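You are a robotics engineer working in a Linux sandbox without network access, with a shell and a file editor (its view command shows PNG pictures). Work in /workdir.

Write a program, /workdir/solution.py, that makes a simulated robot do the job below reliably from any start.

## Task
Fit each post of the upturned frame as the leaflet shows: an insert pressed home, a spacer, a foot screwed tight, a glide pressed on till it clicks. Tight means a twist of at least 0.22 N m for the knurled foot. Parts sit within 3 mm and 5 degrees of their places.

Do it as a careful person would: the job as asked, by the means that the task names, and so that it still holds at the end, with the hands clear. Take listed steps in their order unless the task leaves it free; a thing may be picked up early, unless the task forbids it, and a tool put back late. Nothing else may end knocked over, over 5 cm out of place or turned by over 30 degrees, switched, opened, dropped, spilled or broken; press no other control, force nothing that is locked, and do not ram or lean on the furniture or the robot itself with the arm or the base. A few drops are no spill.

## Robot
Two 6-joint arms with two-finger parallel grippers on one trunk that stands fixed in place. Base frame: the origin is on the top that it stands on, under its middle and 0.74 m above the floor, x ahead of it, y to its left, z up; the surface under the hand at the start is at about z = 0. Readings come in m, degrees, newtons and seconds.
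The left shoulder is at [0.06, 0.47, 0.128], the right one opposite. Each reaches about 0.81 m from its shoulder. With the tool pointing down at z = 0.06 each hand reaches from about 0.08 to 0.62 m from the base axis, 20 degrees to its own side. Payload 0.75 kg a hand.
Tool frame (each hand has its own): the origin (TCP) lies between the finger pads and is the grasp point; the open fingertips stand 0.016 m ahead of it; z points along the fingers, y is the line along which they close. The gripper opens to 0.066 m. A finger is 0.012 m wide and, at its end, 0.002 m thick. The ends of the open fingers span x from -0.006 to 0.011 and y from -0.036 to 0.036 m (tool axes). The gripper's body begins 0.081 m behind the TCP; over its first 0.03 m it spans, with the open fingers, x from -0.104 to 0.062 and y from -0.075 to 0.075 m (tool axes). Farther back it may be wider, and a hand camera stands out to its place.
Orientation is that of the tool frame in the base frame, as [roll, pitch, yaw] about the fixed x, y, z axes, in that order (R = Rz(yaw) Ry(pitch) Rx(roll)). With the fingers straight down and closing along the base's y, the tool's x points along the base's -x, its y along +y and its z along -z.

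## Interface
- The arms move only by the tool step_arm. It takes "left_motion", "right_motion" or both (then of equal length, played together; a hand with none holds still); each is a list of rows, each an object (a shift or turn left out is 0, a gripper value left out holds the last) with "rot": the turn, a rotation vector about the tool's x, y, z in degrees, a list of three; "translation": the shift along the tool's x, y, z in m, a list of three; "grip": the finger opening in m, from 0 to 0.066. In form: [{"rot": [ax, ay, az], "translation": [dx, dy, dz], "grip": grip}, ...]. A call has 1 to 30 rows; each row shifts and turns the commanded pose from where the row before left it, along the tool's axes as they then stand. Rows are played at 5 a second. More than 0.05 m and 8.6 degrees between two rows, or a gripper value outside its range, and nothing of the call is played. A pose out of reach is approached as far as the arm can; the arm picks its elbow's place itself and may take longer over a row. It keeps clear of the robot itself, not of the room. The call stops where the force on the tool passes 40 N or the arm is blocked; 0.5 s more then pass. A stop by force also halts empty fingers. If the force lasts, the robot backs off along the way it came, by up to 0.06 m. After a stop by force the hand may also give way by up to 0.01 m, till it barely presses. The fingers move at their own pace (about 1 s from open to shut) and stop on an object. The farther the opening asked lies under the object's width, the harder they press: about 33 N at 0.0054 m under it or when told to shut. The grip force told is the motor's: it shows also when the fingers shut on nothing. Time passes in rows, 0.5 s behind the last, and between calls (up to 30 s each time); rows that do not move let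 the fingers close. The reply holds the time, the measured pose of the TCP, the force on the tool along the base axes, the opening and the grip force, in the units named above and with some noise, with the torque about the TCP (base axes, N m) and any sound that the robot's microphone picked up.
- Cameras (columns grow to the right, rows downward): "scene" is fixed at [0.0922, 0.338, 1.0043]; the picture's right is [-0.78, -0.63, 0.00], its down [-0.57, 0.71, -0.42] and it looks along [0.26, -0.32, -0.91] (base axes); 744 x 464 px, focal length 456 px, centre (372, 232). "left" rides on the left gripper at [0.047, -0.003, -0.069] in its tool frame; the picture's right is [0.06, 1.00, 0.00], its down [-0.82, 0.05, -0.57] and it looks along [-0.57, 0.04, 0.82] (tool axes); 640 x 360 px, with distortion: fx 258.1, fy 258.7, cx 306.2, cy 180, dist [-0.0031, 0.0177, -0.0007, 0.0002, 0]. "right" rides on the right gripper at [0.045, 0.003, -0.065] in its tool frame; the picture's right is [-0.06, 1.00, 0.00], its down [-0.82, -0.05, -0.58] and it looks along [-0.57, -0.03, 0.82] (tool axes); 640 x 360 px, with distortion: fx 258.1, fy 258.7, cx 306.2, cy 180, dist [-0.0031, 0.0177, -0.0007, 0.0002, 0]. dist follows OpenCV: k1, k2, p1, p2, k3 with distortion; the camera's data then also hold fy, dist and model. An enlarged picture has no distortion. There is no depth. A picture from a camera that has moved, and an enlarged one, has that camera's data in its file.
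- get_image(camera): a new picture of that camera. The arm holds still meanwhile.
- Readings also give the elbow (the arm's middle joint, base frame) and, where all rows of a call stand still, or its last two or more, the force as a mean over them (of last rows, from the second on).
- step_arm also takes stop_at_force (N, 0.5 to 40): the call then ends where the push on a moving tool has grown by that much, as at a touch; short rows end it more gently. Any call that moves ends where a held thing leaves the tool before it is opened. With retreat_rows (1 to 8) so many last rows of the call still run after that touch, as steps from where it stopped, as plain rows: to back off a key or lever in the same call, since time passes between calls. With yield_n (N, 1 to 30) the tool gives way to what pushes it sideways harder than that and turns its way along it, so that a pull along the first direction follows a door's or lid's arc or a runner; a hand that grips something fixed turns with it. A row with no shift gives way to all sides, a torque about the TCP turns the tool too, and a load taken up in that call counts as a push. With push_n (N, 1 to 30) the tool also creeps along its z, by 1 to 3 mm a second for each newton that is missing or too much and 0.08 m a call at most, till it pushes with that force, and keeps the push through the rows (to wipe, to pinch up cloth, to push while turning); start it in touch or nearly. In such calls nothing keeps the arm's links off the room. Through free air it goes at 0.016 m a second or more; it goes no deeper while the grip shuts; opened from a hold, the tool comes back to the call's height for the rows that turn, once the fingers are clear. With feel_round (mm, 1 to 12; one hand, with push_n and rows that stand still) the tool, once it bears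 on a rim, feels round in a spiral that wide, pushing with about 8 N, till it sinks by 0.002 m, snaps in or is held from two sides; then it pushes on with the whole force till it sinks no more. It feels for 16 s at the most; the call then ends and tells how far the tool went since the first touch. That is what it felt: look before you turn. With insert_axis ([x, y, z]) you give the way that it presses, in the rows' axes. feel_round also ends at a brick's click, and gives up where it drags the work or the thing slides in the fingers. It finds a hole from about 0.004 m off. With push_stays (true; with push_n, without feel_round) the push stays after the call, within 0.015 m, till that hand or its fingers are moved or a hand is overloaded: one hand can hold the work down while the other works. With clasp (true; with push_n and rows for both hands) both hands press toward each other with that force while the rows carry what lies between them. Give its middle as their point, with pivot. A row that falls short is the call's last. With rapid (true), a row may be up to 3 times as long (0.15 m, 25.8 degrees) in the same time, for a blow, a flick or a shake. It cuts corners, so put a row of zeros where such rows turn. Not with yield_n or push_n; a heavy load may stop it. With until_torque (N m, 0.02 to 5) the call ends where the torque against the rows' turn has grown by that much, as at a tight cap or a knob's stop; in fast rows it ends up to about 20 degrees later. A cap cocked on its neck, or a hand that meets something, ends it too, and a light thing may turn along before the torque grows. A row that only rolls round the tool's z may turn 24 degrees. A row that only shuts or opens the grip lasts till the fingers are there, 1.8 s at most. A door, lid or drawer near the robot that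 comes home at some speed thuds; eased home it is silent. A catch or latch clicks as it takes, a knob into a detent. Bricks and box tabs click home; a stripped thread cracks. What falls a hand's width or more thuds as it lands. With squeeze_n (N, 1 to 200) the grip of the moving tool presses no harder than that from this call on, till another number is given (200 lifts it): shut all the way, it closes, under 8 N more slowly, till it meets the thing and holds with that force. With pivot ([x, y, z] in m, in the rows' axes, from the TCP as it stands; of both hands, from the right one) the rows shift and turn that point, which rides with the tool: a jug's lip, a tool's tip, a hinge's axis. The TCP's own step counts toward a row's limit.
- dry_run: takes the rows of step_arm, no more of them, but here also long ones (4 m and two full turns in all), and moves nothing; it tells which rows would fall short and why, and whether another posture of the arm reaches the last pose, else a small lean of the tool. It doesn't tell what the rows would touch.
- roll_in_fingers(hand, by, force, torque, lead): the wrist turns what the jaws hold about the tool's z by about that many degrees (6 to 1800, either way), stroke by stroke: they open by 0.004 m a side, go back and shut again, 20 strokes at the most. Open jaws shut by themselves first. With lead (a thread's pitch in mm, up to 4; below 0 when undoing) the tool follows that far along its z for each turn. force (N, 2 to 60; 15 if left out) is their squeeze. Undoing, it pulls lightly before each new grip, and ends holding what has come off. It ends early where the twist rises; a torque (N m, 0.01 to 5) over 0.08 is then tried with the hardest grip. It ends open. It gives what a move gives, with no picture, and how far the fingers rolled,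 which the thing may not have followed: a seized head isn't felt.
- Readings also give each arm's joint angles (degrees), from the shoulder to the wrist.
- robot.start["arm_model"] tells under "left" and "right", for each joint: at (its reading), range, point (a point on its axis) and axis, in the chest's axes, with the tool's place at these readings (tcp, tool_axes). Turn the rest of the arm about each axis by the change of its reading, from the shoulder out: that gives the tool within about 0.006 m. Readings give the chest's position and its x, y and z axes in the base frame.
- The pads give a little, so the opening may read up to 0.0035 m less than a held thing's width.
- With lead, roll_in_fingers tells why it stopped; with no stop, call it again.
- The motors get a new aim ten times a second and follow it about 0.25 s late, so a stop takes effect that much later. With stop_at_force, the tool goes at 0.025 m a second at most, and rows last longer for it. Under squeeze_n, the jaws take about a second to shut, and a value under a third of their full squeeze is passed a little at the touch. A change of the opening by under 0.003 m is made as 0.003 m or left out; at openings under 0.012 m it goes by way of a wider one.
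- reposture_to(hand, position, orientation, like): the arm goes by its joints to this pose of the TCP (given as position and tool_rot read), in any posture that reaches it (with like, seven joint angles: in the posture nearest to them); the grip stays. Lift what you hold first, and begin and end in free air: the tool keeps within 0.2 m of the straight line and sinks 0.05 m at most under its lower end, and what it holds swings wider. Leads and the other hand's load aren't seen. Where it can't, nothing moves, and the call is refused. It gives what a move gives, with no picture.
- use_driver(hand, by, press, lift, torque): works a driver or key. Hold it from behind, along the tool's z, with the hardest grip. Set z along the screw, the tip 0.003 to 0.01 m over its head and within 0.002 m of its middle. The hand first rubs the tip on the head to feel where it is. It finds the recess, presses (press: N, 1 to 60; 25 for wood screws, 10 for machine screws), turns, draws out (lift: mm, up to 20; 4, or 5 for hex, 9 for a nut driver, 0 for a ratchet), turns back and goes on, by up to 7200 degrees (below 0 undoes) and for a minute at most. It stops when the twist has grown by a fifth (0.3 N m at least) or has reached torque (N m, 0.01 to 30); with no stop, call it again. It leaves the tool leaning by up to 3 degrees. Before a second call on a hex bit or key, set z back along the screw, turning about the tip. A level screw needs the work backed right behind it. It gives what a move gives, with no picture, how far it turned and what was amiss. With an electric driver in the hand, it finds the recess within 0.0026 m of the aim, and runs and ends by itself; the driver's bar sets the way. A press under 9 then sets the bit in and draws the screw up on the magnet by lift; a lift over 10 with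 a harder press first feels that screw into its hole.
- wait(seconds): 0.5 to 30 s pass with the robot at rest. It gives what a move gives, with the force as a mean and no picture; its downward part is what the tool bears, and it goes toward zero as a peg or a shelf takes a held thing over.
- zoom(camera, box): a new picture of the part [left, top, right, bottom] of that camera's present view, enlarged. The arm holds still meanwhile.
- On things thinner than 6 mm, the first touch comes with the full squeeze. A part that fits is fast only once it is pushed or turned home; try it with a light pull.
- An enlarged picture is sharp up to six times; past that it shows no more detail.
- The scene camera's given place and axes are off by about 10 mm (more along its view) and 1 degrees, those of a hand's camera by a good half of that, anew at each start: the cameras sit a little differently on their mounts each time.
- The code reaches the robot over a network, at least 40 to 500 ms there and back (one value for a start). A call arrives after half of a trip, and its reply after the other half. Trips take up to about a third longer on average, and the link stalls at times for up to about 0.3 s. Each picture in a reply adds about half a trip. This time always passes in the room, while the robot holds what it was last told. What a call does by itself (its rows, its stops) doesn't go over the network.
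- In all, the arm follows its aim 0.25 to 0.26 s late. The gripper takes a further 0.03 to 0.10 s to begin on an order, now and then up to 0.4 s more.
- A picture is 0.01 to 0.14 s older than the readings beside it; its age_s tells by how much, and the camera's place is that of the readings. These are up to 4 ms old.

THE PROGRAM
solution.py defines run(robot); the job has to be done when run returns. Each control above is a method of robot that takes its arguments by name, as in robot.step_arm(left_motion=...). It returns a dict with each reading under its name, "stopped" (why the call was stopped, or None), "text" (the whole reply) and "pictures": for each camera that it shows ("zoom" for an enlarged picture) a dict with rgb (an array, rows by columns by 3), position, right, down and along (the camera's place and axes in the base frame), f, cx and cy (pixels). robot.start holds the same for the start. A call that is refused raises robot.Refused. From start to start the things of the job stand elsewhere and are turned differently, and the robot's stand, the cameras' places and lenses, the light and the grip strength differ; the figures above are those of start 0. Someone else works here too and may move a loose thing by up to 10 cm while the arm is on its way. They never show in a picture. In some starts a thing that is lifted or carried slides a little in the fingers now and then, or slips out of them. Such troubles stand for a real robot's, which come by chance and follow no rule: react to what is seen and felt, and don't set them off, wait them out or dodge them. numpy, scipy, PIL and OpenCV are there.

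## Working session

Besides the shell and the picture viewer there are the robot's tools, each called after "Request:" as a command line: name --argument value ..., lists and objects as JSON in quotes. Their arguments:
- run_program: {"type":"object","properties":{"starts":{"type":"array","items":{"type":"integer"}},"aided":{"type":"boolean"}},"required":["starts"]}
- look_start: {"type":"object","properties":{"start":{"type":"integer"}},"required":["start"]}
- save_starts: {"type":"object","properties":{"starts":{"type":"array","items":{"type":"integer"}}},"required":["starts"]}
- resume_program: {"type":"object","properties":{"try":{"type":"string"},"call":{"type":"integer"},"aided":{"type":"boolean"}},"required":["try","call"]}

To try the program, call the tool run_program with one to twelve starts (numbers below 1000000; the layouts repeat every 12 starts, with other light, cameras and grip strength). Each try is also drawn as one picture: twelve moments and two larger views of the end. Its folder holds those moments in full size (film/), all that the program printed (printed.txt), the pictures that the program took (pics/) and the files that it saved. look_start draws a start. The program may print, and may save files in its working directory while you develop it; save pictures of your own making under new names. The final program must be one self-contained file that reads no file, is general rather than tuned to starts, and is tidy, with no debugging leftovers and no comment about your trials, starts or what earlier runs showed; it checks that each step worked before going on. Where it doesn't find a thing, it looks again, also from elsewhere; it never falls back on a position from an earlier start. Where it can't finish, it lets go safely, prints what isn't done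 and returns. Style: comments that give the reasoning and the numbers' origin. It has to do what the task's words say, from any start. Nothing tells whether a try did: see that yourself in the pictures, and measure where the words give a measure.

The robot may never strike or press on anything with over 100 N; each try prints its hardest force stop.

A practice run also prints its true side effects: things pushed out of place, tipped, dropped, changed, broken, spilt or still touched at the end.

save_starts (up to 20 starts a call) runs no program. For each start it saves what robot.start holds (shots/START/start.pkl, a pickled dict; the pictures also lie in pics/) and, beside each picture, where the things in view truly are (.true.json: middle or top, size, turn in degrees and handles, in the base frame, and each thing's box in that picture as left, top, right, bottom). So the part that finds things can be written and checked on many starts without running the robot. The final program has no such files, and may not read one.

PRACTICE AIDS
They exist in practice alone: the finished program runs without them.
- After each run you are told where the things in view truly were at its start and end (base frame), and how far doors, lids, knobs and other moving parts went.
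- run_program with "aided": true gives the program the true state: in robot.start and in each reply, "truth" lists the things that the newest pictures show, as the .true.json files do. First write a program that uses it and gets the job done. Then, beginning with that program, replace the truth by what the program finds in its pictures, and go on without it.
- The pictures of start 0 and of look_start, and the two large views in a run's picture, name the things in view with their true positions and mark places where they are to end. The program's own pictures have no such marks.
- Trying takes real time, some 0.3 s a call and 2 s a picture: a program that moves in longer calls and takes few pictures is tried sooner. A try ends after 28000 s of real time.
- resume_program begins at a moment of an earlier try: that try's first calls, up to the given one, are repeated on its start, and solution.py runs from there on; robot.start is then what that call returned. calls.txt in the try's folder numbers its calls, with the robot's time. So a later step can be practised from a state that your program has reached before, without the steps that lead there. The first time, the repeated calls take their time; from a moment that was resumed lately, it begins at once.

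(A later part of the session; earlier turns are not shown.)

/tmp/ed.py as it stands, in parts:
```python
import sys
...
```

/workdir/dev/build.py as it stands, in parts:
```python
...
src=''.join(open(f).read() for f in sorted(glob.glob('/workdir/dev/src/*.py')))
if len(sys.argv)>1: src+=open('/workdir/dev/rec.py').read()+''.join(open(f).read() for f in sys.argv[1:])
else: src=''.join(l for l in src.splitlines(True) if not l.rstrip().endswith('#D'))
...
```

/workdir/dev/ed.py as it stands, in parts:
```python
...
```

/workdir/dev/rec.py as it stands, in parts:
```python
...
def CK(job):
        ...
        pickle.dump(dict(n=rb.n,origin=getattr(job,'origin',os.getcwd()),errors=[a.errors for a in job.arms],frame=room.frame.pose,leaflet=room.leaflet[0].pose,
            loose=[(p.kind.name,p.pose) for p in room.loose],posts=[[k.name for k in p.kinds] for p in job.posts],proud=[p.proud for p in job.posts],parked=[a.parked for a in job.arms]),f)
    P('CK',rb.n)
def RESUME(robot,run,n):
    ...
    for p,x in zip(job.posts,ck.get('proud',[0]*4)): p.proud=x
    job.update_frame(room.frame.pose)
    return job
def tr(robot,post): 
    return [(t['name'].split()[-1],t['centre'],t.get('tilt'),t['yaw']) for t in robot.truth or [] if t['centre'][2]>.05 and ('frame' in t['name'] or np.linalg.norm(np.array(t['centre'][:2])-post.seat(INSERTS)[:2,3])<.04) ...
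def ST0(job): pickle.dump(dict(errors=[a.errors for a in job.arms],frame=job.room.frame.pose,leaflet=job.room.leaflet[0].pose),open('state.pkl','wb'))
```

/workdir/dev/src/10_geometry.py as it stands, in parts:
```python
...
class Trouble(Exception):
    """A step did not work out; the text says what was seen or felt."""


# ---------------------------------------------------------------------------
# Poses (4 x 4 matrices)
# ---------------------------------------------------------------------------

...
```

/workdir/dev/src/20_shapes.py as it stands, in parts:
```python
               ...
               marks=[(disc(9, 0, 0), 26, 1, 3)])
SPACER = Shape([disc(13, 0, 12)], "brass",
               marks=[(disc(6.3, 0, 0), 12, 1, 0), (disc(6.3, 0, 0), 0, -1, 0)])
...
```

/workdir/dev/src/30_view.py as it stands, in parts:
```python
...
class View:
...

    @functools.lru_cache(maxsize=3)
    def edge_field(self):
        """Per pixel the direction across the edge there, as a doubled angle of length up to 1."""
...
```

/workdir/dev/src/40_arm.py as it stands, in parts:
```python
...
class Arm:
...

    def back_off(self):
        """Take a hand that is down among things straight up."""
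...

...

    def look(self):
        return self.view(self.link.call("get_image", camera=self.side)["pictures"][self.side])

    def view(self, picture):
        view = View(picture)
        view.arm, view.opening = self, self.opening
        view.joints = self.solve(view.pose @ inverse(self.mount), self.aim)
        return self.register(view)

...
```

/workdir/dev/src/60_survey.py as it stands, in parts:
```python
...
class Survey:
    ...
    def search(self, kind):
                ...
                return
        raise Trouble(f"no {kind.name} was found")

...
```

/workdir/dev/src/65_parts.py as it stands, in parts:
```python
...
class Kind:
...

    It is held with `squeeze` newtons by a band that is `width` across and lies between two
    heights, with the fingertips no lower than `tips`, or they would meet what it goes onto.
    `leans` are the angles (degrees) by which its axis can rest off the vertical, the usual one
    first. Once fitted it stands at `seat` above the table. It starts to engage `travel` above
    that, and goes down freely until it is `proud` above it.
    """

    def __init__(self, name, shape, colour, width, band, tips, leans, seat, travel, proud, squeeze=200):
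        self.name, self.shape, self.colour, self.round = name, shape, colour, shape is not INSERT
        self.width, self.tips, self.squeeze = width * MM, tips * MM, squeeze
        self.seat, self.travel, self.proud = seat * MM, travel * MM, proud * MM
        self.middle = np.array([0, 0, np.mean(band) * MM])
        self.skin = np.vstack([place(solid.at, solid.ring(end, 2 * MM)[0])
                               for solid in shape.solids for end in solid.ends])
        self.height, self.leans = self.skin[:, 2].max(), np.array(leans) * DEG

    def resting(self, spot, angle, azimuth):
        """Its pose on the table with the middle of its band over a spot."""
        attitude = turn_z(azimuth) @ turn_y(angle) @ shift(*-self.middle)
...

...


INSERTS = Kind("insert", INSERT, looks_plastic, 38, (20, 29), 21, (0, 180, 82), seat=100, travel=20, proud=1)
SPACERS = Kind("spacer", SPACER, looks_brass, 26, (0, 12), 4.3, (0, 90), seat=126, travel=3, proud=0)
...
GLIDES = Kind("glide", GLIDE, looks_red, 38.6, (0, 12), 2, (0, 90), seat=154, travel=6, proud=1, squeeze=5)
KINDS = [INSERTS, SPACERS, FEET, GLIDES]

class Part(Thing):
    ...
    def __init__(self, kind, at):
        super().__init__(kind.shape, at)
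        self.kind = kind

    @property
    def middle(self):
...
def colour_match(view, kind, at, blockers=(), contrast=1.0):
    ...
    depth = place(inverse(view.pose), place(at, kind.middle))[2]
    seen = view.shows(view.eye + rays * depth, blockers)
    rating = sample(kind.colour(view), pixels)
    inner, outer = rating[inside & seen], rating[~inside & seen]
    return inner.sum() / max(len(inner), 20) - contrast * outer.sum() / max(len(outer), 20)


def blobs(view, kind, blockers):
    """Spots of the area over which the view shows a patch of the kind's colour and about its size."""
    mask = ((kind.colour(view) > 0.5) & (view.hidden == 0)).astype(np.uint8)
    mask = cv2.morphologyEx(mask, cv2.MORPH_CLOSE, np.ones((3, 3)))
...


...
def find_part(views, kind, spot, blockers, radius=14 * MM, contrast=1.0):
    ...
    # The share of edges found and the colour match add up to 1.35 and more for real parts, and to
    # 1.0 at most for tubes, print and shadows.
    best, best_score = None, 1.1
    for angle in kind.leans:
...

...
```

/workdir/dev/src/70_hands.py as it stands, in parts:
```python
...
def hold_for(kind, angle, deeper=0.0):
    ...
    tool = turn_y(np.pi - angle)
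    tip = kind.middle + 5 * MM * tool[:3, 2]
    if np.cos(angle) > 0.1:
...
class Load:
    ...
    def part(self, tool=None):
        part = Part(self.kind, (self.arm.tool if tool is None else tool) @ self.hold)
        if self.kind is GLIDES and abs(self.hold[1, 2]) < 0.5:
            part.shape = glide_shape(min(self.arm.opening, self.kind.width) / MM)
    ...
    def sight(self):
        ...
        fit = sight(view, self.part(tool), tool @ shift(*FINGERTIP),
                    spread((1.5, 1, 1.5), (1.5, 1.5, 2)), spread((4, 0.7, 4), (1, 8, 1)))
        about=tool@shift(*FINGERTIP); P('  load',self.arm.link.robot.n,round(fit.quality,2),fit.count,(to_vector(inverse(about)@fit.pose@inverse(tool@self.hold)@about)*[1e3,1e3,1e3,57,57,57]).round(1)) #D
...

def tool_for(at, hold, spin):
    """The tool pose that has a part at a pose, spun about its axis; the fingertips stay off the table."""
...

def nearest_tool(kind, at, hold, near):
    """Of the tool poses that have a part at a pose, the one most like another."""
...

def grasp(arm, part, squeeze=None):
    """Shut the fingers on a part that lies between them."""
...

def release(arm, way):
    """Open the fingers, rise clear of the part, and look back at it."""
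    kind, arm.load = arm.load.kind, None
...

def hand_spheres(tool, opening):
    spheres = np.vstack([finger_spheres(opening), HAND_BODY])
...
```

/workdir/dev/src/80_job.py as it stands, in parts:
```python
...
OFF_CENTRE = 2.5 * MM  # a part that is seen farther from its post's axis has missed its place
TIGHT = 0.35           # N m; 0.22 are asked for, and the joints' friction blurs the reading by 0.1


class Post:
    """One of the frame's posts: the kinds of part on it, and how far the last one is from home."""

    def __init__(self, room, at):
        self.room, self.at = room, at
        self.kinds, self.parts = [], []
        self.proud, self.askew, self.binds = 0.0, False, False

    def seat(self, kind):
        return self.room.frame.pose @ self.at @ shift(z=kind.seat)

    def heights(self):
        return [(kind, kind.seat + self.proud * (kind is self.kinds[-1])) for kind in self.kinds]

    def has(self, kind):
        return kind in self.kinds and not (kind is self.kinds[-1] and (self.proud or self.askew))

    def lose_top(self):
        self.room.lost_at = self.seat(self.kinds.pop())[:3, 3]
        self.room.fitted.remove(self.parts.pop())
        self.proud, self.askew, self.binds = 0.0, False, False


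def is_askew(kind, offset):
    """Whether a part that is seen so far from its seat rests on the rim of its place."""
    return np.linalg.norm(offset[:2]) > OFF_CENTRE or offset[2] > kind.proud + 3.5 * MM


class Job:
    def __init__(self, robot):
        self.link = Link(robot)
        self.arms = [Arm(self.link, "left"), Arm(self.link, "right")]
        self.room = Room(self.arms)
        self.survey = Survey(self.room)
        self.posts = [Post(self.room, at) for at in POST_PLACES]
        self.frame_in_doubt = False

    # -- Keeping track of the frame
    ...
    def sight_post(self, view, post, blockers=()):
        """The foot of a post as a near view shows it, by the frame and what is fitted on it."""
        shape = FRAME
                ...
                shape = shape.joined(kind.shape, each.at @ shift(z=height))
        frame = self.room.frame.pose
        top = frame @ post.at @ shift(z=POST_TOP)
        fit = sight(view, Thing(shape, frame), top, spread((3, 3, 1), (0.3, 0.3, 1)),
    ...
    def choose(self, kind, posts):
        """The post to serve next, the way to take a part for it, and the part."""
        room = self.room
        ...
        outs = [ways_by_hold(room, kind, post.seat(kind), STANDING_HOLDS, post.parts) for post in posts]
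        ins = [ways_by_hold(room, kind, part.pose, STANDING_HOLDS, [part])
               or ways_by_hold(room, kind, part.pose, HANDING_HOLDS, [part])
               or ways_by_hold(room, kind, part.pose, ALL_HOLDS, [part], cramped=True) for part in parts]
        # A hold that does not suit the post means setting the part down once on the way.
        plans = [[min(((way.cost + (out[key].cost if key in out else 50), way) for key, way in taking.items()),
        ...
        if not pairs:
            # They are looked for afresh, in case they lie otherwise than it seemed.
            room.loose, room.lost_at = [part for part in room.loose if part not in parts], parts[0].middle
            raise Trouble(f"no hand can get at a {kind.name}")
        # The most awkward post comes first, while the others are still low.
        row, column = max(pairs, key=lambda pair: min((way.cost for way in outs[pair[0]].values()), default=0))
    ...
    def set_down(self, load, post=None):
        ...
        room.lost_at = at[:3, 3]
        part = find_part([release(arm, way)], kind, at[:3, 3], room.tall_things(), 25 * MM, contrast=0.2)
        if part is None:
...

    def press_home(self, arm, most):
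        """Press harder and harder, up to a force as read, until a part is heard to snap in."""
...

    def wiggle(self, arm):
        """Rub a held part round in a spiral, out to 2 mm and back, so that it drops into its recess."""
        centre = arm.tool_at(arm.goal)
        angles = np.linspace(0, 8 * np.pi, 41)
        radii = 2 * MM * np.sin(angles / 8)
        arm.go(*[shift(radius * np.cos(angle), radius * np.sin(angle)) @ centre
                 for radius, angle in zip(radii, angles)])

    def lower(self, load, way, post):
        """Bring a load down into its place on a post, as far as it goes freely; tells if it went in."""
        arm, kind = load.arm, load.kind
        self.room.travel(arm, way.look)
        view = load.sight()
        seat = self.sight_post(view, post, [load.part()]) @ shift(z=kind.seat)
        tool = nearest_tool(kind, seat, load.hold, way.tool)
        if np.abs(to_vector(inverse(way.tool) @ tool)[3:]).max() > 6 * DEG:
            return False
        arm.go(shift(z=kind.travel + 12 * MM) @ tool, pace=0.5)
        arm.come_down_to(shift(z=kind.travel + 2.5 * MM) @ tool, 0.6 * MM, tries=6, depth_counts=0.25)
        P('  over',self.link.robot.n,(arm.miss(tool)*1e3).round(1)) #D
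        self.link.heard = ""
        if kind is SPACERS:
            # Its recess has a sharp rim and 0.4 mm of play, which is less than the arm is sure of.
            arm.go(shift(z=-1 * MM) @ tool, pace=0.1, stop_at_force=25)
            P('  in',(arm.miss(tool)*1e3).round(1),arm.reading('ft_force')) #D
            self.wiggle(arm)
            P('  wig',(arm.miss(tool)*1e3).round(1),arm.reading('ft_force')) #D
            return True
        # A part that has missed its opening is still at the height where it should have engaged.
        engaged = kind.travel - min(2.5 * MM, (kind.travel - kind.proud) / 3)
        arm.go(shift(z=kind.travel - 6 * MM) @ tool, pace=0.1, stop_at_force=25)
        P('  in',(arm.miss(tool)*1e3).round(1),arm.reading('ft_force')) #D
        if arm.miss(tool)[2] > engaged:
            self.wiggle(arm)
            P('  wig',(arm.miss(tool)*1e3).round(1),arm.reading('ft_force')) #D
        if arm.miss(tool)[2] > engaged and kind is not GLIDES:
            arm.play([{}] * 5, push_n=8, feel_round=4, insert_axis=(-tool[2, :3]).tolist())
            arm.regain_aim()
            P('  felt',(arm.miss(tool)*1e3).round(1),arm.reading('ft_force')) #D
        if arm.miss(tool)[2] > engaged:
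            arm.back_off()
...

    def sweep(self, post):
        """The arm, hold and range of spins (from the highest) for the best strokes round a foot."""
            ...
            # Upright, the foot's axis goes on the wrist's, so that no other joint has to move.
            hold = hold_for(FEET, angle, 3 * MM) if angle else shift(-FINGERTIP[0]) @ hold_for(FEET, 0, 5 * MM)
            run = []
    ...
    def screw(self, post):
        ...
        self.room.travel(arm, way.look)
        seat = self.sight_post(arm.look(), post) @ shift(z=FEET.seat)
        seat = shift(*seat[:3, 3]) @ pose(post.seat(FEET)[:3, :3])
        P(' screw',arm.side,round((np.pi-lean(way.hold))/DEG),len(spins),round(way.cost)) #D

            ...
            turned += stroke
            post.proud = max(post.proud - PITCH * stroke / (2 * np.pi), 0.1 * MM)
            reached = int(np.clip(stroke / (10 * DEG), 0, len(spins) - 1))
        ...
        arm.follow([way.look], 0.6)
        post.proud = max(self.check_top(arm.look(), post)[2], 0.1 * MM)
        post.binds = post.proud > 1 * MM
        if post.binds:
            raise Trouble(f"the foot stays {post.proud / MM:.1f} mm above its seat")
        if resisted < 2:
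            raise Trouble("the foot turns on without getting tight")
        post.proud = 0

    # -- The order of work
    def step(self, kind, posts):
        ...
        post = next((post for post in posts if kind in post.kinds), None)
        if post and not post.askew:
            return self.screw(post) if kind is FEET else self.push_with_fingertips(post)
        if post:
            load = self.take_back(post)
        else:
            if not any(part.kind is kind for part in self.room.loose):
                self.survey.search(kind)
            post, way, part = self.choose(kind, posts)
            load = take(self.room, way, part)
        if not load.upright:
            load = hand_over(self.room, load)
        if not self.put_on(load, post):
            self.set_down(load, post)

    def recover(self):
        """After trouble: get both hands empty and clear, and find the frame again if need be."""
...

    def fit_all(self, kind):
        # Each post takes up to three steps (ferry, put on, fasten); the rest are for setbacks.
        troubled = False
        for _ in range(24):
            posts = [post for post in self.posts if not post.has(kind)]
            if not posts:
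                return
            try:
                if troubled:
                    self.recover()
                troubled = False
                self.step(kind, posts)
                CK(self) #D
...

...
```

```bash
cd /workdir/dev; cp -r src src_bak2; cat > /tmp/w/a12.py <<'E'
exec(open('/workdir/dev/lib.py').read())
import re
KN={k.name:k for k in KINDS}; R={k:[] for k in KN}; keep=[]
for run in sorted(glob.glob('/workdir/runs/01[68]_*')):
    nm=run.split('/')[-1]
    T=[l.replace('[',' ').replace(']',' ').split() for l in open(run+'/out.txt') if l.startswith(' take')]
    ns={int(t[1]):t for t in T}; room,V,L=replay(nm,sel=set(ns))
    for v in V:
        t=ns[v.n]; kind=KN[t[2]]
        if abs(float(t[-1]))>4 or (kind is FEET and float(t[6])>30): continue
        p=find_part([v],kind,np.array([float(x) for x in t[4:7]])*MM,[room.frame],contrast=.2)
        if p is None: continue
        p.pose=kind.resting(p.middle,0,heading(p.pose[:,0]))
        f=Fit([v],p,spread((5,5,8),(.3,.3,5)),shift(*p.middle))
        R[kind.name].append((f.pose[2,3]*1e3,f.pose[2,3]/(v.eye[2]-p.middle[2])*100,f.quality))
        if kind is SPACERS: keep.append((v,p))
for k,r in R.items(): print(k,len(r),np.median(r,0).round(2),np.std(r,0).round(2))
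for ro,ri,ch in [(13,6.3,0),(12.8,6.3,0),(12.7,6.3,0),(13,6.3,.6),(13,6.3,1),(13,6,.6)]:
    sh=Shape([disc(ro,0,12-ch)]+([disc(ro-ch,12-ch,12)] if ch else []),"brass",marks=[(disc(ri,0,0),12,1,0)])
    r=[(lambda f:(f.pose[2,3]*1e3,f.quality))(Fit([v],Thing(sh,p.pose),spread((5,5,8),(.3,.3,5)),shift(*p.middle))) for v,p in keep]; print(ro,ri,ch,np.median(r,0).round(2),np.std(r,0).round(2))
ims=[]
for v,p in keep[3::9][:4]:
    u=v.project(p.middle).astype(int); f=Fit([v],p,spread((5,5,.1),(.3,.3,5)),shift(*p.middle)); im=bright(v.rgb,4,.8); dots(im,Edges(v,f,spacing=5).pixels,4)
    im=np.pad(im,((200,200),(200,200),(0,0))); ims.append(im[u[1]*4+40:u[1]*4+360,u[0]*4+40:u[0]*4+360])
cv2.imwrite('/tmp/w/a.png',np.hstack(ims))
E
python /tmp/w/a12.py
```

```text
insert 56 [-0.48 -0.31  1.  ] [0.86 0.56 0.08]
spacer 70 [-2.74 -2.52  0.87] [1.88 1.08 0.09]
foot 27 [-0.38 -0.24  0.88] [1.   0.71 0.08]
glide 24 [0.67 0.48 0.96] [0.83 0.6  0.05]
13 6.3 0 [-2.74  0.87] [1.88 0.09]
12.8 6.3 0 [-1.17  0.9 ] [1.58 0.08]
12.7 6.3 0 [-0.68  0.91] [1.48 0.08]
13 6.3 0.6 [-0.93  0.9 ] [1.34 0.08]
13 6.3 1 [-0.44  0.89] [2.26 0.07]
13 6 0.6 [-1.04  0.84] [1.56 0.06]
```

View /tmp/w/a.png

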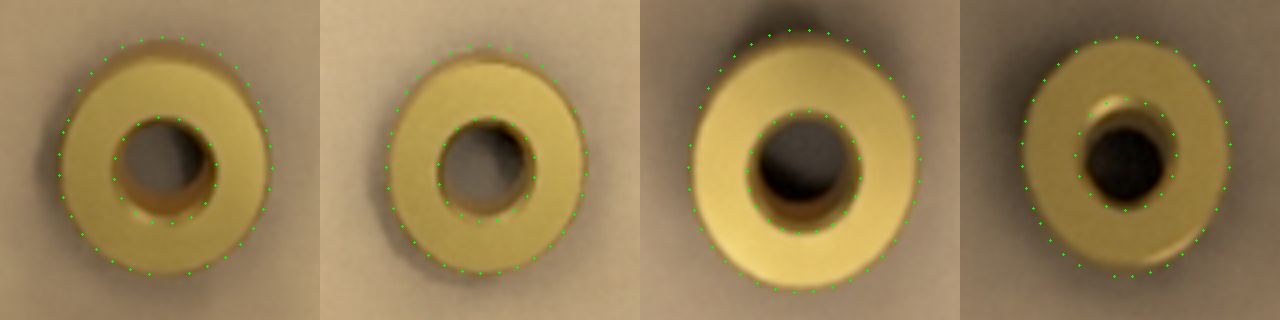

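```bash
cd /workdir/dev
cat > /tmp/w/p1.py <<'E'
import sys; sys.path.insert(0,'/workdir/dev')
from ed import *
# --- camera pose from the tool readings
sub('40_arm.py','''    def look(self):
        return self.view(''','''    def look(self):
        # The joints creep on for a moment after a move, and a picture is up to 0.14 s old.
        self.play([{}])
        return self.view(''')
sub('40_arm.py','''        view.arm, view.opening = self, self.opening
        view.joints = self.solve(view.pose @ inverse(self.mount), self.aim)
''','''        # The camera's given place and the tool's reading disagree by up to 1 mm. Moves are judged
        # by the reading, so views are placed by it as well.
        view.arm, view.opening, view.joints = self, self.opening, self.joints
''')
sub('20_shapes.py','SPACER = Shape([disc(13, 0, 12)], "brass",','SPACER = Shape([disc(13, 0.8, 11.2), disc(12.2, 0, 12)], "brass",')
# --- kinds
cut('65_parts.py','    It is held with `squeeze`','    def resting','''    It is held with `squeeze` newtons by a band that is `width` across and lies between two
    heights. A part can slide by up to 9 mm in the fingers, so their tips go down as far as `tips`.
    `leans` are the angles (degrees) by which its axis can rest off the vertical, the usual one
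    first. Once fitted it stands at `seat` above the table. It starts to engage `travel` above
    that, and goes down freely until it is `proud` above it. Fingers that are shut on it meet what
    it goes onto at the height `ledge` above the table.
    """

    def __init__(self, name, shape, colour, width, band, tips, leans, seat, travel, proud, ledge, squeeze=200):
        self.name, self.shape, self.colour, self.round = name, shape, colour, shape is not INSERT
        self.width, self.tips, self.squeeze = width * MM, tips * MM, squeeze
        self.seat, self.travel, self.proud, self.ledge = seat * MM, travel * MM, proud * MM, ledge * MM
        self.middle = np.array([0, 0, np.mean(band) * MM])
        self.skin = np.vstack([place(solid.at, solid.ring(end, 2 * MM)[0])
                               for solid in shape.solids for end in solid.ends])
        self.height, self.leans = self.skin[:, 2].max(), np.array(leans) * DEG

''')
cut('65_parts.py','INSERTS = Kind(','KINDS = [','''INSERTS = Kind("insert", INSERT, looks_plastic, width=38, band=(20, 29), tips=12, leans=(0, 180, 82),
               seat=100, travel=20, proud=1, ledge=120)
SPACERS = Kind("spacer", SPACER, looks_brass, width=26, band=(0, 12), tips=2.5, leans=(0, 90),
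               seat=126, travel=3, proud=0, ledge=129)
FEET = Kind("foot", FOOT, looks_steel, width=42, band=(22, 34), tips=21, leans=(0, 180, 54, 90),
            seat=120, travel=18, proud=6, ledge=129)
GLIDES = Kind("glide", GLIDE, looks_red, width=38.6, band=(0, 12), tips=2.5, leans=(0, 180, 90),
              seat=154, travel=6, proud=1, ledge=154, squeeze=5)
''')
E
grep -n "180" /workdir/dev/src/65_parts.py | head; python - <<'E'
import json,glob,collections
for s in range(12):
    T={}
    for f in glob.glob(f'/workdir/shots/{s}/pics/*.true.json'):
        d=json.load(open(f)); d=d if isinstance(d,list) else d.get('things',d)
        for t in d: T[t['name'].split()[-1],tuple(t['centre'])]=t
    print(s,collections.Counter((k[0],t.get('tilt'),k[1][2]) for k,t in T.items() if k[0] in('glide','foot')).most_common())
E
```

```text
61:INSERTS = Kind("insert", INSERT, looks_plastic, 38, (20, 29), 21, (0, 180, 82), seat=100, travel=20, proud=1)
63:FEET = Kind("foot", FOOT, looks_steel, 42, (22, 34), 21, (0, 180, 54, 90), seat=120, travel=18, proud=6)
0 [(('foot', 0, 0.02), 3), (('glide', 0, 0.006), 3), (('foot', 0, 0.024), 1)]
1 [(('glide', 0, 0.006), 3), (('foot', 0, 0.02), 3), (('foot', 0, 0.024), 1)]
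2 [(('foot', 0, 0.02), 3), (('glide', 0, 0.006), 3), (('foot', 180, 0.02), 1)]
3 [(('foot', 0, 0.02), 4), (('glide', 0, 0.006), 3)]
4 [(('foot', 0, 0.02), 4), (('glide', 0, 0.006), 3)]
5 [(('glide', 0, 0.006), 3), (('foot', 0, 0.02), 2), (('foot', 5, 0.023), 1), (('foot', 0, 0.024), 1)]
6 [(('foot', 0, 0.02), 4), (('glide', 0, 0.006), 3)]
7 [(('foot', 0, 0.02), 4), (('glide', 0, 0.006), 3)]
8 [(('foot', 0, 0.02), 4), (('glide', 0, 0.006), 3)]
9 [(('foot', 0, 0.02), 4), (('glide', 0, 0.006), 3)]
10 [(('glide', 0, 0.006), 4), (('foot', 0, 0.02), 3), (('foot', 180, 0.02), 1)]
11 [(('foot', 0, 0.02), 3), (('glide', 0, 0.006), 3), (('foot', 0, 0.024), 1)]
```

```bash
cd /workdir/dev; python - <<'E'
import pickle
out=pickle.load(open('/workdir/runs/019_start3/dry.pkl','rb')); print([t for *_,t in out if 'row' not in t][:1])
E
cat >> /tmp/w/p1.py <<'E'

# --- arm: sinking, vetting
sub('40_arm.py','''    def back_off(self):''','''    def sink_to(self, tool):
        """Go straight down by steps to a pose's height; tells if nothing was in the way."""
        while self.miss(tool)[2] > 0.7 * MM:
            # In free air the tool stays up to 5 mm above its aim and feels up to 6 N.
            aimed = self.tool_at(self.goal)
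            if self.miss(aimed)[2] > 6 * MM or self.reading("ft_force")[2] > 9:
                return False
            step = np.clip(self.miss(tool)[2], 1.5 * MM, 3.5 * MM)
            if self.go(shift(z=-step) @ aimed, pace=0.07, stop_at_force=25)["stopped"]:
                return False
        return True

    def is_allowed(self, path, opening):
        """Whether the robot's own check for self-collision lets the arm go along a path."""
        corners = [self.goal, *path]
        path = np.vstack([np.linspace(a, b, 28 // len(path) + 1)[1:] for a, b in zip(corners, corners[1:])])
        rows = [dict(row, grip=float(opening)) for row in copy.copy(self).rows_through(path, pace=100)]
        return "short" not in self.link.call("dry_run", **{f"{self.side}_motion": rows})["text"]

    def back_off(self):''')

# --- view: silhouettes
sub('30_view.py','''    @functools.lru_cache(maxsize=3)
    def edge_field''','''    def silhouette(self, things):
        """A mask of the fingers and of where things lie in the picture."""
        mask = self.hidden.copy()
        for thing in things:
            for solid in thing.shape.solids:
                corners = place(thing.pose @ solid.at, np.vstack([solid.ring(end, 4 * MM)[0] for end in solid.ends]))
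                pixels = self.project(corners[place(inverse(self.pose), corners)[:, 2] > 20 * MM])
                if len(pixels):
                    cv2.fillConvexPoly(mask, cv2.convexHull(pixels.round().astype(np.int32)), 255)
        return cv2.dilate(mask, np.ones((5, 5)))

    @functools.lru_cache(maxsize=3)
    def edge_field''')
sub('65_parts.py','''    inner, outer = rating[inside & seen], rating[~inside & seen]
''','''    inner, outer = rating[inside & seen], rating[~inside & view.shows(view.on_level(pixels, 0), blockers)]
''')
sub('65_parts.py','''    seen = view.shows(view.eye + rays * depth, blockers)
    rating = sample(kind.colour(view), pixels)
    inner, outer = rating[inside & seen], rating[~inside & view.shows(view.on_level(pixels, 0), blockers)]
''','''    rating = sample(kind.colour(view), pixels)
    inner = rating[inside & view.shows(view.eye + rays * depth, blockers)]
    outer = rating[~inside & view.shows(view.on_level(pixels, 0), blockers)]
''')
sub('65_parts.py','(view.hidden == 0)).astype','(view.silhouette(blockers) == 0)).astype')
sub('65_parts.py','best, best_score = None, 1.1','best, best_score = None, 1.2')
sub('65_parts.py','# 1.0 at most for','# 1.1 at most for')
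sub('65_parts.py','''        self.kind = kind

''','''        self.kind, self.failed_grasps = kind, 0

''')

# --- hands
sub('70_hands.py','tip = kind.middle + 5 * MM * tool[:3, 2]','tip = kind.middle + max(5 * MM, kind.middle[2] - kind.tips) * tool[:3, 2]')
sub('70_hands.py','if self.kind is GLIDES and abs(self.hold[1, 2]) < 0.5:','if self.kind is GLIDES:')
sub('70_hands.py','spread((4, 0.7, 4), (1, 8, 1))','spread((4, 0.7, 5), (1, 8, 1))')
cut('70_hands.py','def tool_for(','def nearest_tool','''def headroom(tool, floor):
    """By how much a tool pose has to be raised for the fingertips to stay above a height."""
    return max(0, floor - place(tool, TIP_CORNERS)[:, 2].min())


def tool_for(at, hold, spin):
    """The tool pose that has a part at a pose, spun about its axis; the fingertips stay off the table."""
    tool = at @ turn_z(spin) @ inverse(hold)
    return shift(z=headroom(tool, 2.5 * MM)) @ tool


''')
cut('70_hands.py','def grasp(','def hand_spheres','''def is_allowed(room, way, opening):
    """Near its own body, the robot has to be asked whether it will take a way."""
    arm = way.arm
    if min(thing.gap(way.tool[:3, 3]) for thing in room.robot) > 80 * MM:
        return True
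    return arm.is_allowed([way.look, arm.solve_true(shift(z=-2 * MM) @ way.tool, way.look)], opening)


def ways_to_take(room, part):
    """Ways to take a part from the table by arm and angle of hold, of the most convenient sort."""
    if part.failed_grasps < 3:
        for angles, cramped in (STANDING_HOLDS, False), (HANDING_HOLDS, False), (ALL_HOLDS, True):
            ways = ways_by_hold(room, part.kind, part.pose, angles, [part], cramped)
            keys = sorted(ways, key=lambda key: ways[key].cost)[:2 * len(STANDING_HOLDS)]
            ways = {key: ways[key] for key in keys if is_allowed(room, ways[key], part.kind.width + ways[key].play)}
            if ways:
                return ways
    return {}


def grasp(arm, part, squeeze=None):
    """Shut the fingers on a part that lies between them; the pads centre it and set it square."""
    kind, seen = part.kind, inverse(arm.tool) @ part.pose
    x, _, z = place(seen, kind.middle)
    load = Load(arm, part, shift(x, 0, z) @ turn_y(np.arctan2(seen[0, 2], seen[2, 2])) @ shift(*-kind.middle))
    arm.grip(0, squeeze_n=squeeze or kind.squeeze)
    P('  gripped',arm.opening,arm.reading('finger_force')) #D
    if not load.is_held():
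        raise Trouble(f"the fingers closed to {arm.opening / MM:.0f} mm, not on the {kind.name}")
    return load


def release(arm, way):
    """Open the fingers, and rise clear of the part to where it can be seen."""
    kind, arm.load = arm.load.kind, None
    arm.grip(kind.width + way.play)
    arm.go(shift(z=25 * MM) @ arm.tool_at(arm.goal))
    arm.follow([way.look], 0.6)


def pick_up(way, part, tool):
    """From the way's look, come down to a tool pose, grip a part there and lift it."""
    arm, above = way.arm, shift(z=part.kind.travel + 12 * MM) @ tool
    arm.go(above, pace=0.6)
    arm.come_down_to(tool, 1.3 * MM)
    arm.load = grasp(arm, part)
    arm.go(above, pace=0.3)
    arm.follow([way.look], 0.6)
    return arm.load


def look_closely(room, way, part, radius=14 * MM):
    """Go to the way's look and correct a loose part's pose; someone may have moved it."""
    room.travel(way.arm, way.look)
    seen = find_part([way.arm.look()], part.kind, part.middle, room.tall_things(), radius, contrast=0.2)
    room.lost_at = part.middle
    if seen is None:
        room.loose.remove(part)
        raise Trouble(f"the {part.kind.name} is no longer where it was")
    P(' take',way.arm.link.robot.n,part.kind.name,way.arm.side,(part.middle*1e3).round(),round((np.pi-lean(way.hold))/DEG),round(way.cost),round(way.play*1e3),round(seen.score,2),((seen.middle-part.middle)*1e3).round(1),round(lean(seen.pose)/DEG,1)) #D
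    part.pose = seen.pose


def take(room, way, part):
    """Look at a part on the table from near by, and pick it up."""
    arm, kind = way.arm, part.kind
    arm.grip(kind.width + way.play)
    part.failed_grasps += 1
    room.balked.append(way.tool)
    look_closely(room, way, part)
    tool = nearest_tool(kind, part.pose, way.hold, way.tool)
    if np.abs(to_vector(inverse(way.tool) @ tool)[3:]).max() > 15 * DEG or distance(way.tool, tool) > 8 * MM:
        room.balked.pop()
        raise Trouble(f"the {kind.name} lies differently now")
    try:
        return pick_up(way, part, tool)
    finally:
        # Once the fingers have held it, it is no longer there, whatever has happened since.
        if arm.load:
            room.balked.pop()
            room.loose.remove(part)


def way_to_nudge(room, part):
    """A way to set the shut fingertips on or behind a part, and the stroke that gains it most room."""
    kind, random = part.kind, np.random.default_rng(len(room.balked))
    others = [thing for thing in room.robot + room.unexplored + room.tall_things() + room.loose if thing is not part]
    skin = place(part.pose, kind.skin)
    top = skin[skin[:, 2] > skin[:, 2].max() - 1 * MM].mean(axis=0)
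    has_hole = kind in (INSERTS, SPACERS) and abs(part.pose[2, 2]) > 0.9
    options = []
    for direction, azimuth, tilt, roll, on_top in random.uniform(
            (0, 0, -20 * DEG, -25 * DEG, -1), (2 * np.pi, 2 * np.pi, 45 * DEG, 25 * DEG, 1), (4000, 5)):
        along = turn_z(direction)[:3, 0]
        stroke, behind = 35 * MM * along, ((part.middle - skin) @ along).max() + 8 * MM
        tip = top if on_top > 0 else [*(part.middle - behind * along)[:2], 6 * MM]
        tool = shift(*tip) @ tool_attitude(azimuth, tilt) @ turn_x(roll) @ shift(*-FINGERTIP)
        arm = min(room.arms, key=lambda arm: np.linalg.norm(arm.shoulder - tip) + random.uniform(0, 0.2))
        path = [arm.joints_for(move @ tool) for move in (shift(z=40 * MM), np.eye(4), shift(*stroke))]
        path.append(look_joints(arm, tool, 60 * MM))
        if all(joints is not None for joints in path) and np.abs(np.diff(path, axis=0)).max() < 40 * DEG:
            gaps = np.min([thing.gap(part.middle + np.outer(np.linspace(0, 1, 5), stroke)) for thing in others], axis=0)
            if gaps[1:].min() > min(gaps[0], kind.width) - 1 * MM:
                # A tip on a part's top takes it along for sure only if it hooks into a hole.
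                cost = (min(gaps[0], 60 * MM) - min(gaps[-1], 60 * MM)) / MM + 15 * (on_top > 0 and not has_hole)
                cost += sum(10 for other in room.balked if distance(tool, other) < 10 * MM)
                options.append((Way(arm, np.eye(4), tool, path[3], cost), stroke, path))
    options = sorted(options, key=lambda option: option[0].cost)[:400]
    for way, _, path in options:
        gap = room.clearance(way.arm, path, 0, [part]).min()
        way.cost += max(0, 15 - gap / MM) if gap > 0 else np.inf
    for way, stroke, _ in sorted(options, key=lambda option: option[0].cost)[:60]:
        if np.isfinite(way.cost) and is_allowed(room, way, 0):
            return way, stroke
    return None, None


def nudge(room, part):
    """Shift a part that the fingers cannot get round to where there is more room."""
    way, stroke = way_to_nudge(room, part)
    if way is None:
        # It is looked for afresh, in case it lies otherwise than it seemed.
        room.loose.remove(part)
        room.lost_at = part.middle
        raise Trouble(f"no hand can get at the {part.kind.name}")
    arm, before = way.arm, part.middle
    room.balked.append(way.tool)
    arm.grip(0, squeeze_n=15)
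    look_closely(room, way, part)
    tool = shift(*(part.middle - before)[:2]) @ way.tool
    P(' nudge',arm.link.robot.n,round(way.cost),((place(tool,FINGERTIP)-part.middle)*1e3).round(),(stroke*1e3).round(),round(lean(tool)/DEG)) #D
    arm.go(shift(z=40 * MM) @ tool, pace=0.6)
    arm.come_down_to(shift(z=4 * MM) @ tool, 1 * MM)
    arm.sink_to(shift(z=-2 * MM) @ tool)
    arm.go(shift(*stroke) @ arm.tool_at(arm.goal), pace=0.1, stop_at_force=20)
    arm.back_off()
    part.pose, part.failed_grasps = shift(*0.7 * stroke) @ part.pose, 0
    look_closely(room, way, part, radius=28 * MM)


''')

# --- job
cut('80_job.py','class Post:','class Job:','''class Post:
    """One of the frame's posts and the kinds of part on it.

    The newest part is `loose` until it has been seen to sit right and has been fastened. Till then
    it stands `proud` of its seat; `snapped` and `binds` tell what fastening it has shown so far.
    """

    def __init__(self, room, at):
        self.room, self.at = room, at
        self.kinds, self.parts = [], []
        self.settle()

    def settle(self):
        self.proud, self.loose, self.snapped, self.binds = 0.0, False, False, False

    def seat(self, kind):
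        return self.room.frame.pose @ self.at @ shift(z=kind.seat)

    def heights(self):
        return [(kind, kind.seat + self.proud * (kind is self.kinds[-1])) for kind in self.kinds]

    def has(self, kind):
        return kind in self.kinds and not (kind is self.kinds[-1] and self.loose)

    def add(self, kind):
        self.kinds.append(kind)
        self.proud, self.loose = kind.proud, True
        self.parts.append(Part(kind, shift(z=self.proud) @ self.seat(kind)))
        self.room.fitted.append(self.parts[-1])

    def lose_top(self):
        self.room.lost_at = self.seat(self.kinds.pop())[:3, 3]
        self.room.fitted.remove(self.parts.pop())
        self.settle()


''')
cut('80_job.py','''        """The foot of a post as a near''','        frame = self.room.frame.pose\n        top =','''        """The foot of a post as a near view shows it, by the frame and what is fast on it."""
        shape, blockers = FRAME, list(blockers)
        for each in self.posts:
            for (kind, height), part in zip(each.heights(), each.parts):
                # Until its foot is tight, a spacer can lie 2 mm aside on the rim of its recess.
                if each.has(FEET if kind is SPACERS else kind):
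                    shape = shape.joined(kind.shape, each.at @ shift(z=height))
                else:
                    blockers.append(part)
''')
cut('80_job.py','''        ins = [ways_by_hold(room, kind, part.pose''','        # A hold that does not suit','''        ins = [ways_to_take(room, part) for part in parts]
''')
cut('80_job.py','''            # They are looked for afresh''','        # The most awkward','''            return None, None, parts[0]
''')
sub('80_job.py','"""The post to serve next, the way to take a part for it, and the part."""','"""The post to serve next, the way to take a part for it (None if there is none), and the part."""')
sub('80_job.py','''        part = find_part([release(arm, way)], kind''','''        release(arm, way)
        part = find_part([arm.look()], kind''')
cut('80_job.py','    def press_home(','    def sweep(','''    def wiggle(self, arm):
        """Rub a held part round lightly in a spiral, out to 2 mm and back, so that it drops in."""
        centre = arm.tool_at(arm.goal)
        centre = shift(z=max(0, arm.miss(centre)[2] - 2.5 * MM)) @ centre
        angles = np.linspace(0, 8 * np.pi, 41)
        radii = 2 * MM * np.sin(angles / 8)
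        arm.go(*[shift(radius * np.cos(angle), radius * np.sin(angle)) @ centre
                 for radius, angle in zip(radii, angles)])

    def lower(self, load, way, post, strict):
        """Bring a load down into its place on a post, as far as it goes freely; tells if it went in."""
        arm, kind = load.arm, load.kind
        self.room.travel(arm, way.look)
        view = load.sight()
        seat = self.sight_post(view, post, [load.part()]) @ shift(z=kind.seat)
        tool = nearest_tool(kind, seat, load.hold, way.tool)
        if np.abs(to_vector(inverse(way.tool) @ tool)[3:]).max() > 6 * DEG:
            return False
        arm.go(shift(z=kind.travel + 12 * MM) @ tool, pace=0.5)
        arm.come_down_to(shift(z=kind.travel + 2.5 * MM) @ tool, 0.5 * MM, tries=6, depth_counts=0.25)
        P('  over',self.link.robot.n,(arm.miss(tool)*1e3).round(1)) #D
        # Where the fingertips would meet the post first, the part falls the rest of the way.
        low = max(kind.proud, headroom(tool, kind.ledge + 0.5 * MM))
        self.link.heard = ""
        if not arm.sink_to(shift(z=low) @ tool):
            P('  in',(arm.miss(tool)*1e3).round(1),arm.reading('ft_force')) #D
            self.wiggle(arm)
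            arm.sink_to(shift(z=low) @ tool)
        P('  down',round(low*1e3,1),(arm.miss(tool)*1e3).round(1),arm.reading('ft_force')) #D
        # A part that has missed its opening is still at the height where it should have engaged.
        if strict and arm.miss(tool)[2] > (low + kind.travel) / 2:
            arm.back_off()
            return False
        return True

    def put_on(self, load, post):
        """Put a load onto a post; tells if that could be done as it is held."""
        arm, kind, room = load.arm, load.kind, self.room
        try:
            for attempt in range(3):
                way = best_way(room, arm, kind, post.seat(kind), load.hold, post.parts)
                if way is None:
                    return False
                room.balked.append(way.tool)
                # A spacer's recess has only 0.4 mm of play. If it stays on the rim, its foot seats it.
                if self.lower(load, way, post, strict=kind is not SPACERS or attempt == 0):
                    room.balked.pop()
                    post.add(kind)
                    post.snapped = self.link.has_snapped()
                    release(arm, way)
                    return True
            return False
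        finally:
            # A part that slips out above the post may have landed on it.
            if arm.load and not load.is_held() and distance(arm.tool, post.seat(kind)) < 0.15:
                post.add(kind)

    def inspect(self, view, post):
        """A post's newest part as it lies there, and whether that is askew."""
        kind = post.kinds[-1]
        seat = self.sight_post(view, post) @ shift(z=kind.seat)
        part = Part(kind, shift(z=post.proud) @ seat)
        about = part.pose @ shift(*kind.middle)
        # One view cannot tell higher from nearer, except for a part that is centred on its post.
        fit = sight(view, part, about, spread((0.1, 0.1, 3), (0.3, 0.3, 0.5)), spread((0.1, 0.1, 6), (0.3, 0.3, 0.5)))
        free = sight(view, part, about, spread((2, 2, 2), (4, 4, 3)), spread((6, 6, 4), (12, 12, 10)))
        P('  top',self.link.robot.n,kind.name,*[(round(f.quality,2),round(colour_match(view, kind, f.pose, contrast=0),2),(np.r_[place(f.pose,kind.middle)-place(seat,kind.middle),lean(f.pose)/DEG*1e-3]*1e3).round(1).tolist()) for f in (fit,free)],tr(self.link.robot,post)) #D
        if free.quality > fit.quality + 0.15:
            fit = free
        part.pose = fit.pose
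        offset = part.middle - place(seat, kind.middle)
        # What lies under a missing part has like edges, but another colour or a lower place.
        if fit.quality < 0.5 or colour_match(view, kind, fit.pose, contrast=0) < 0.55 or offset[2] < -5 * MM:
            post.lose_top()
            raise Trouble(f"the {kind.name} is not on its post")
        post.proud = max(offset[2], 0)
        return part, np.linalg.norm(offset[:2]) > OFF_CENTRE or lean(part.pose) > 12 * DEG

    def attend(self, post):
        """Fasten the part that lies on a post; if it is askew, take it off and give it as a load."""
        kind = post.kinds[-1]
        ways = ways_by_hold(self.room, kind, post.seat(kind), STANDING_HOLDS, post.parts)
        if not ways:
            raise Trouble(f"no hand can get at the {kind.name} on its post")
        way = min(ways.values(), key=lambda way: way.cost)
        way.arm.grip(kind.width + PLAY)
        self.room.travel(way.arm, way.look)
        part, askew = self.inspect(way.arm.look(), post)
        if askew:
            return self.take_back(post, way, part)
        if kind is FEET:
            self.screw(post)
        elif kind is not SPACERS and not post.snapped:
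            self.push_home(post, way, part)
        post.settle()
        return None

    def take_back(self, post, way, part):
        tool = shift(*part.middle - place(post.seat(part.kind), part.kind.middle)) @ way.tool
        self.room.balked.append(way.tool)
        try:
            return pick_up(way, part, shift(z=headroom(tool, part.kind.ledge + 2 * MM)) @ tool)
        finally:
            if way.arm.load:
                post.lose_top()

    def push_home(self, post, way, part):
        """Press a part from above with the fingertips, harder and harder, until it is heard to snap in."""
        arm, kind = way.arm, part.kind
        # So far apart, the tips bear on the floor of an insert's recess, either side of its thread.
        arm.grip(15 * MM)
        top = place(part.pose, [0, 0, kind.height - 3 * MM * (kind is INSERTS)])
        corners = place(way.tool, TIP_CORNERS)
        tool = shift(*top - [*corners.mean(axis=0)[:2], corners[:, 2].min()]) @ way.tool
        arm.go(shift(z=25 * MM) @ tool)
        arm.come_down_to(shift(z=6 * MM) @ tool, 1 * MM)
        self.link.heard = ""
        arm.sink_to(shift(z=kind.proud - max(post.proud, kind.proud)) @ tool)
        for _ in range(10):
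            # Push fits take up to 25 N, the reading includes some friction, and the robot stops at 40 N.
            felt = np.linalg.norm(arm.reading("ft_force"))
            if self.link.has_snapped() or felt > 34:
                break
            # A joint that sticks and then slips makes the force jump, so the steps stay small.
            arm.press(arm.pressing + min(36 - felt, 6 if felt > 12 else 10))
            P('   press',round(arm.pressing),arm.reading('ft_force'),(arm.miss(arm.tool_at(arm.goal))*1e3).round(1)) #D
        arm.press(0)
        post.snapped = self.link.has_snapped()
        arm.back_off()
        arm.grip(kind.width + PLAY)
        arm.follow([way.look], 0.6)
        _, askew = self.inspect(arm.look(), post)
        # If it stays silent twice, it may have gone home earlier, which its height tells.
        if askew or not (post.snapped or post.binds and post.proud < kind.proud / 2):
            post.binds, post.snapped = True, False
            self.room.balked.append(way.tool)
            raise Trouble(f"the {kind.name} does not snap in")

''')
sub('80_job.py','hold_for(FEET, angle, 3 * MM) if angle else shift(-FINGERTIP[0]) @ hold_for(FEET, 0, 5 * MM)','hold_for(FEET, angle, 2 * MM) if angle else shift(-FINGERTIP[0]) @ hold_for(FEET, 0, 3 * MM)')
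sub('80_job.py','''        seat = self.sight_post(arm.look(), post) @ shift(z=FEET.seat)
        seat = shift(*seat[:3, 3]) @ pose(post.seat(FEET)[:3, :3])
''','''        foot, _ = self.inspect(arm.look(), post)
        seat = shift(*foot.middle[:2], foot.pose[2, 3] - post.proud) @ pose(post.seat(FEET)[:3, :3])
''')
sub('80_job.py','post.proud = max(post.proud - PITCH * stroke / (2 * np.pi), 0.1 * MM)','post.proud = max(post.proud - PITCH * stroke / (2 * np.pi), 0)')
sub('80_job.py','''        post.proud = max(self.check_top(arm.look(), post)[2], 0.1 * MM)
        post.binds = post.proud > 1 * MM
''','''        self.inspect(arm.look(), post)
        post.binds = post.proud > 1.2 * MM
''')
sub('80_job.py','''without getting tight")
        post.proud = 0
''','''without getting tight")
''')
cut('80_job.py','''        if post and not post.askew:''','    def recover(','''        if post:
            load = self.attend(post)
        else:
            if not any(part.kind is kind for part in self.room.loose):
                self.survey.search(kind)
            post, way, part = self.choose(kind, posts)
            load = take(self.room, way, part) if way else nudge(self.room, part)
        if load and not load.upright:
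            load = hand_over(self.room, load)
        if load and not self.put_on(load, post):
            self.set_down(load, post)

''')
cut('80_job.py','    def fit_all(','    def work(','''    def fit_all(self, kind):
        """Fit a kind of part to every post that is ready for it."""
        ready = [post for post in self.posts if all(map(post.has, KINDS[:KINDS.index(kind)]))]
        troubled, searches = False, 0
        # Each post takes up to three steps (ferry, put on, fasten); the rest are for setbacks.
        for _ in range(STEPS):
            posts = [post for post in ready if not post.has(kind)]
            if not posts or searches > 2:
                break
            try:
                if troubled:
                    self.recover()
                troubled = False
                self.step(kind, posts)
                CK(self) #D
            except Trouble as trouble:
                print(f"Setback: {trouble}.")
                P('TROUBLE',self.link.robot.n,trouble) #D
                troubled, searches = True, searches + isinstance(trouble, NotFound)
        if troubled:
            self.recover()

''')
sub('80_job.py','''TIGHT = 0.35 ''','''STEPS = 40             # the most steps that are spent on one kind of part
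TIGHT = 0.35 ''')
sub('10_geometry.py','''what was seen or felt."""
''','''what was seen or felt."""


class NotFound(Trouble):
    """A search of the whole table has not turned a part up."""
''')
sub('60_survey.py','raise Trouble(f"no {kind.name} was found")','raise NotFound(f"no {kind.name} was found")')
E
python /tmp/w/p1.py && python build.py e0.py && cat e0.py; python -m pyflakes ../solution.py 2>&1 | head
python - <<'E'
s=open('/workdir/dev/rec.py').read()
s=s.replace("proud=[p.proud for p in job.posts],","proud=[p.proud for p in job.posts],flags=[(p.loose,p.snapped,p.binds) for p in job.posts],")
s=s.replace("    job.update_frame(room.frame.pose)\n    return job","    for p,x in zip(job.posts,ck.get('flags',[])): p.loose,p.snapped,p.binds=x\n    job.update_frame(room.frame.pose)\n    return job")
s=s.replace("""return [(t['name'].split()[-1],t['centre'],t.get('tilt'),t['yaw']) for t in robot.truth or [] if t['centre'][2]>.05 and ('frame' in t['name'] or np.linalg.norm(np.array(t['centre'][:2])-post.seat(INSERTS)[:2,3])<.04)]""",
"""return [(t['name'].split()[-1][0],[round(c*1e3) for c in t['centre']],t.get('tilt')) for t in robot.truth or [] if t['centre'][2]>.05 and np.linalg.norm(np.array(t['centre'][:2])-post.seat(INSERTS)[:2,3])<.04]""")
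open('/workdir/dev/rec.py','w').write(s)
E
```

```text
[]
python3.13: No module named pyflakes
```

```bash
cd /workdir/dev; grep -n "def " src/80_job.py src/70_hands.py | cut -d: -f1,3 | tr '\n' ' ' | sed 's/src\/[0-9a-z_.]*: *def //g' | cut -c1-1500; grep -c flags rec.py; python - <<'E'
import pickle,collections
out=pickle.load(open('/workdir/runs/019_start3/dry.pkl','rb')); print(collections.Counter(t[:60] for *_,t in out if 'would fall short' not in t))
E
```

```text
__init__(self, room, at) settle(self) seat(self, kind) heights(self) has(self, kind) add(self, kind) lose_top(self) __init__(self, robot) update_frame(self, at) sight_post(self, view, post, blockers=()) choose(self, kind, posts) ferry_places(self, load, post) set_down(self, load, post=None) wiggle(self, arm) lower(self, load, way, post, strict) put_on(self, load, post) inspect(self, view, post) attend(self, post) take_back(self, post, way, part) push_home(self, post, way, part) sweep(self, post) screw(self, post) tool(index) swing(first, last, **options) step(self, kind, posts) recover(self) fit_all(self, kind) work(self) finish(self) run(robot) hold_for(kind, angle, deeper=0.0) __init__(self, arm, part, hold) part(self, tool=None) spheres(self) is_held(self) sight(self) __init__(self, arm, hold, tool, look, cost, play=PLAY) look_joints(arm, tool, height) headroom(tool, floor) tool_for(at, hold, spin) nearest_tool(kind, at, hold, near) best_way(room, arm, kind, at, hold, ignore=(), cramped=False) ways_by_hold(room, kind, at, angles, ignore=(), cramped=False) is_allowed(room, way, opening) ways_to_take(room, part) grasp(arm, part, squeeze=None) release(arm, way) pick_up(way, part, tool) look_closely(room, way, part, radius=14 * MM) take(room, way, part) way_to_nudge(room, part) nudge(room, part) hand_spheres(tool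, opening) meeting(room, load, taker) hand_over(room, load) 
2
Counter({'every row is in reach': 1})
```

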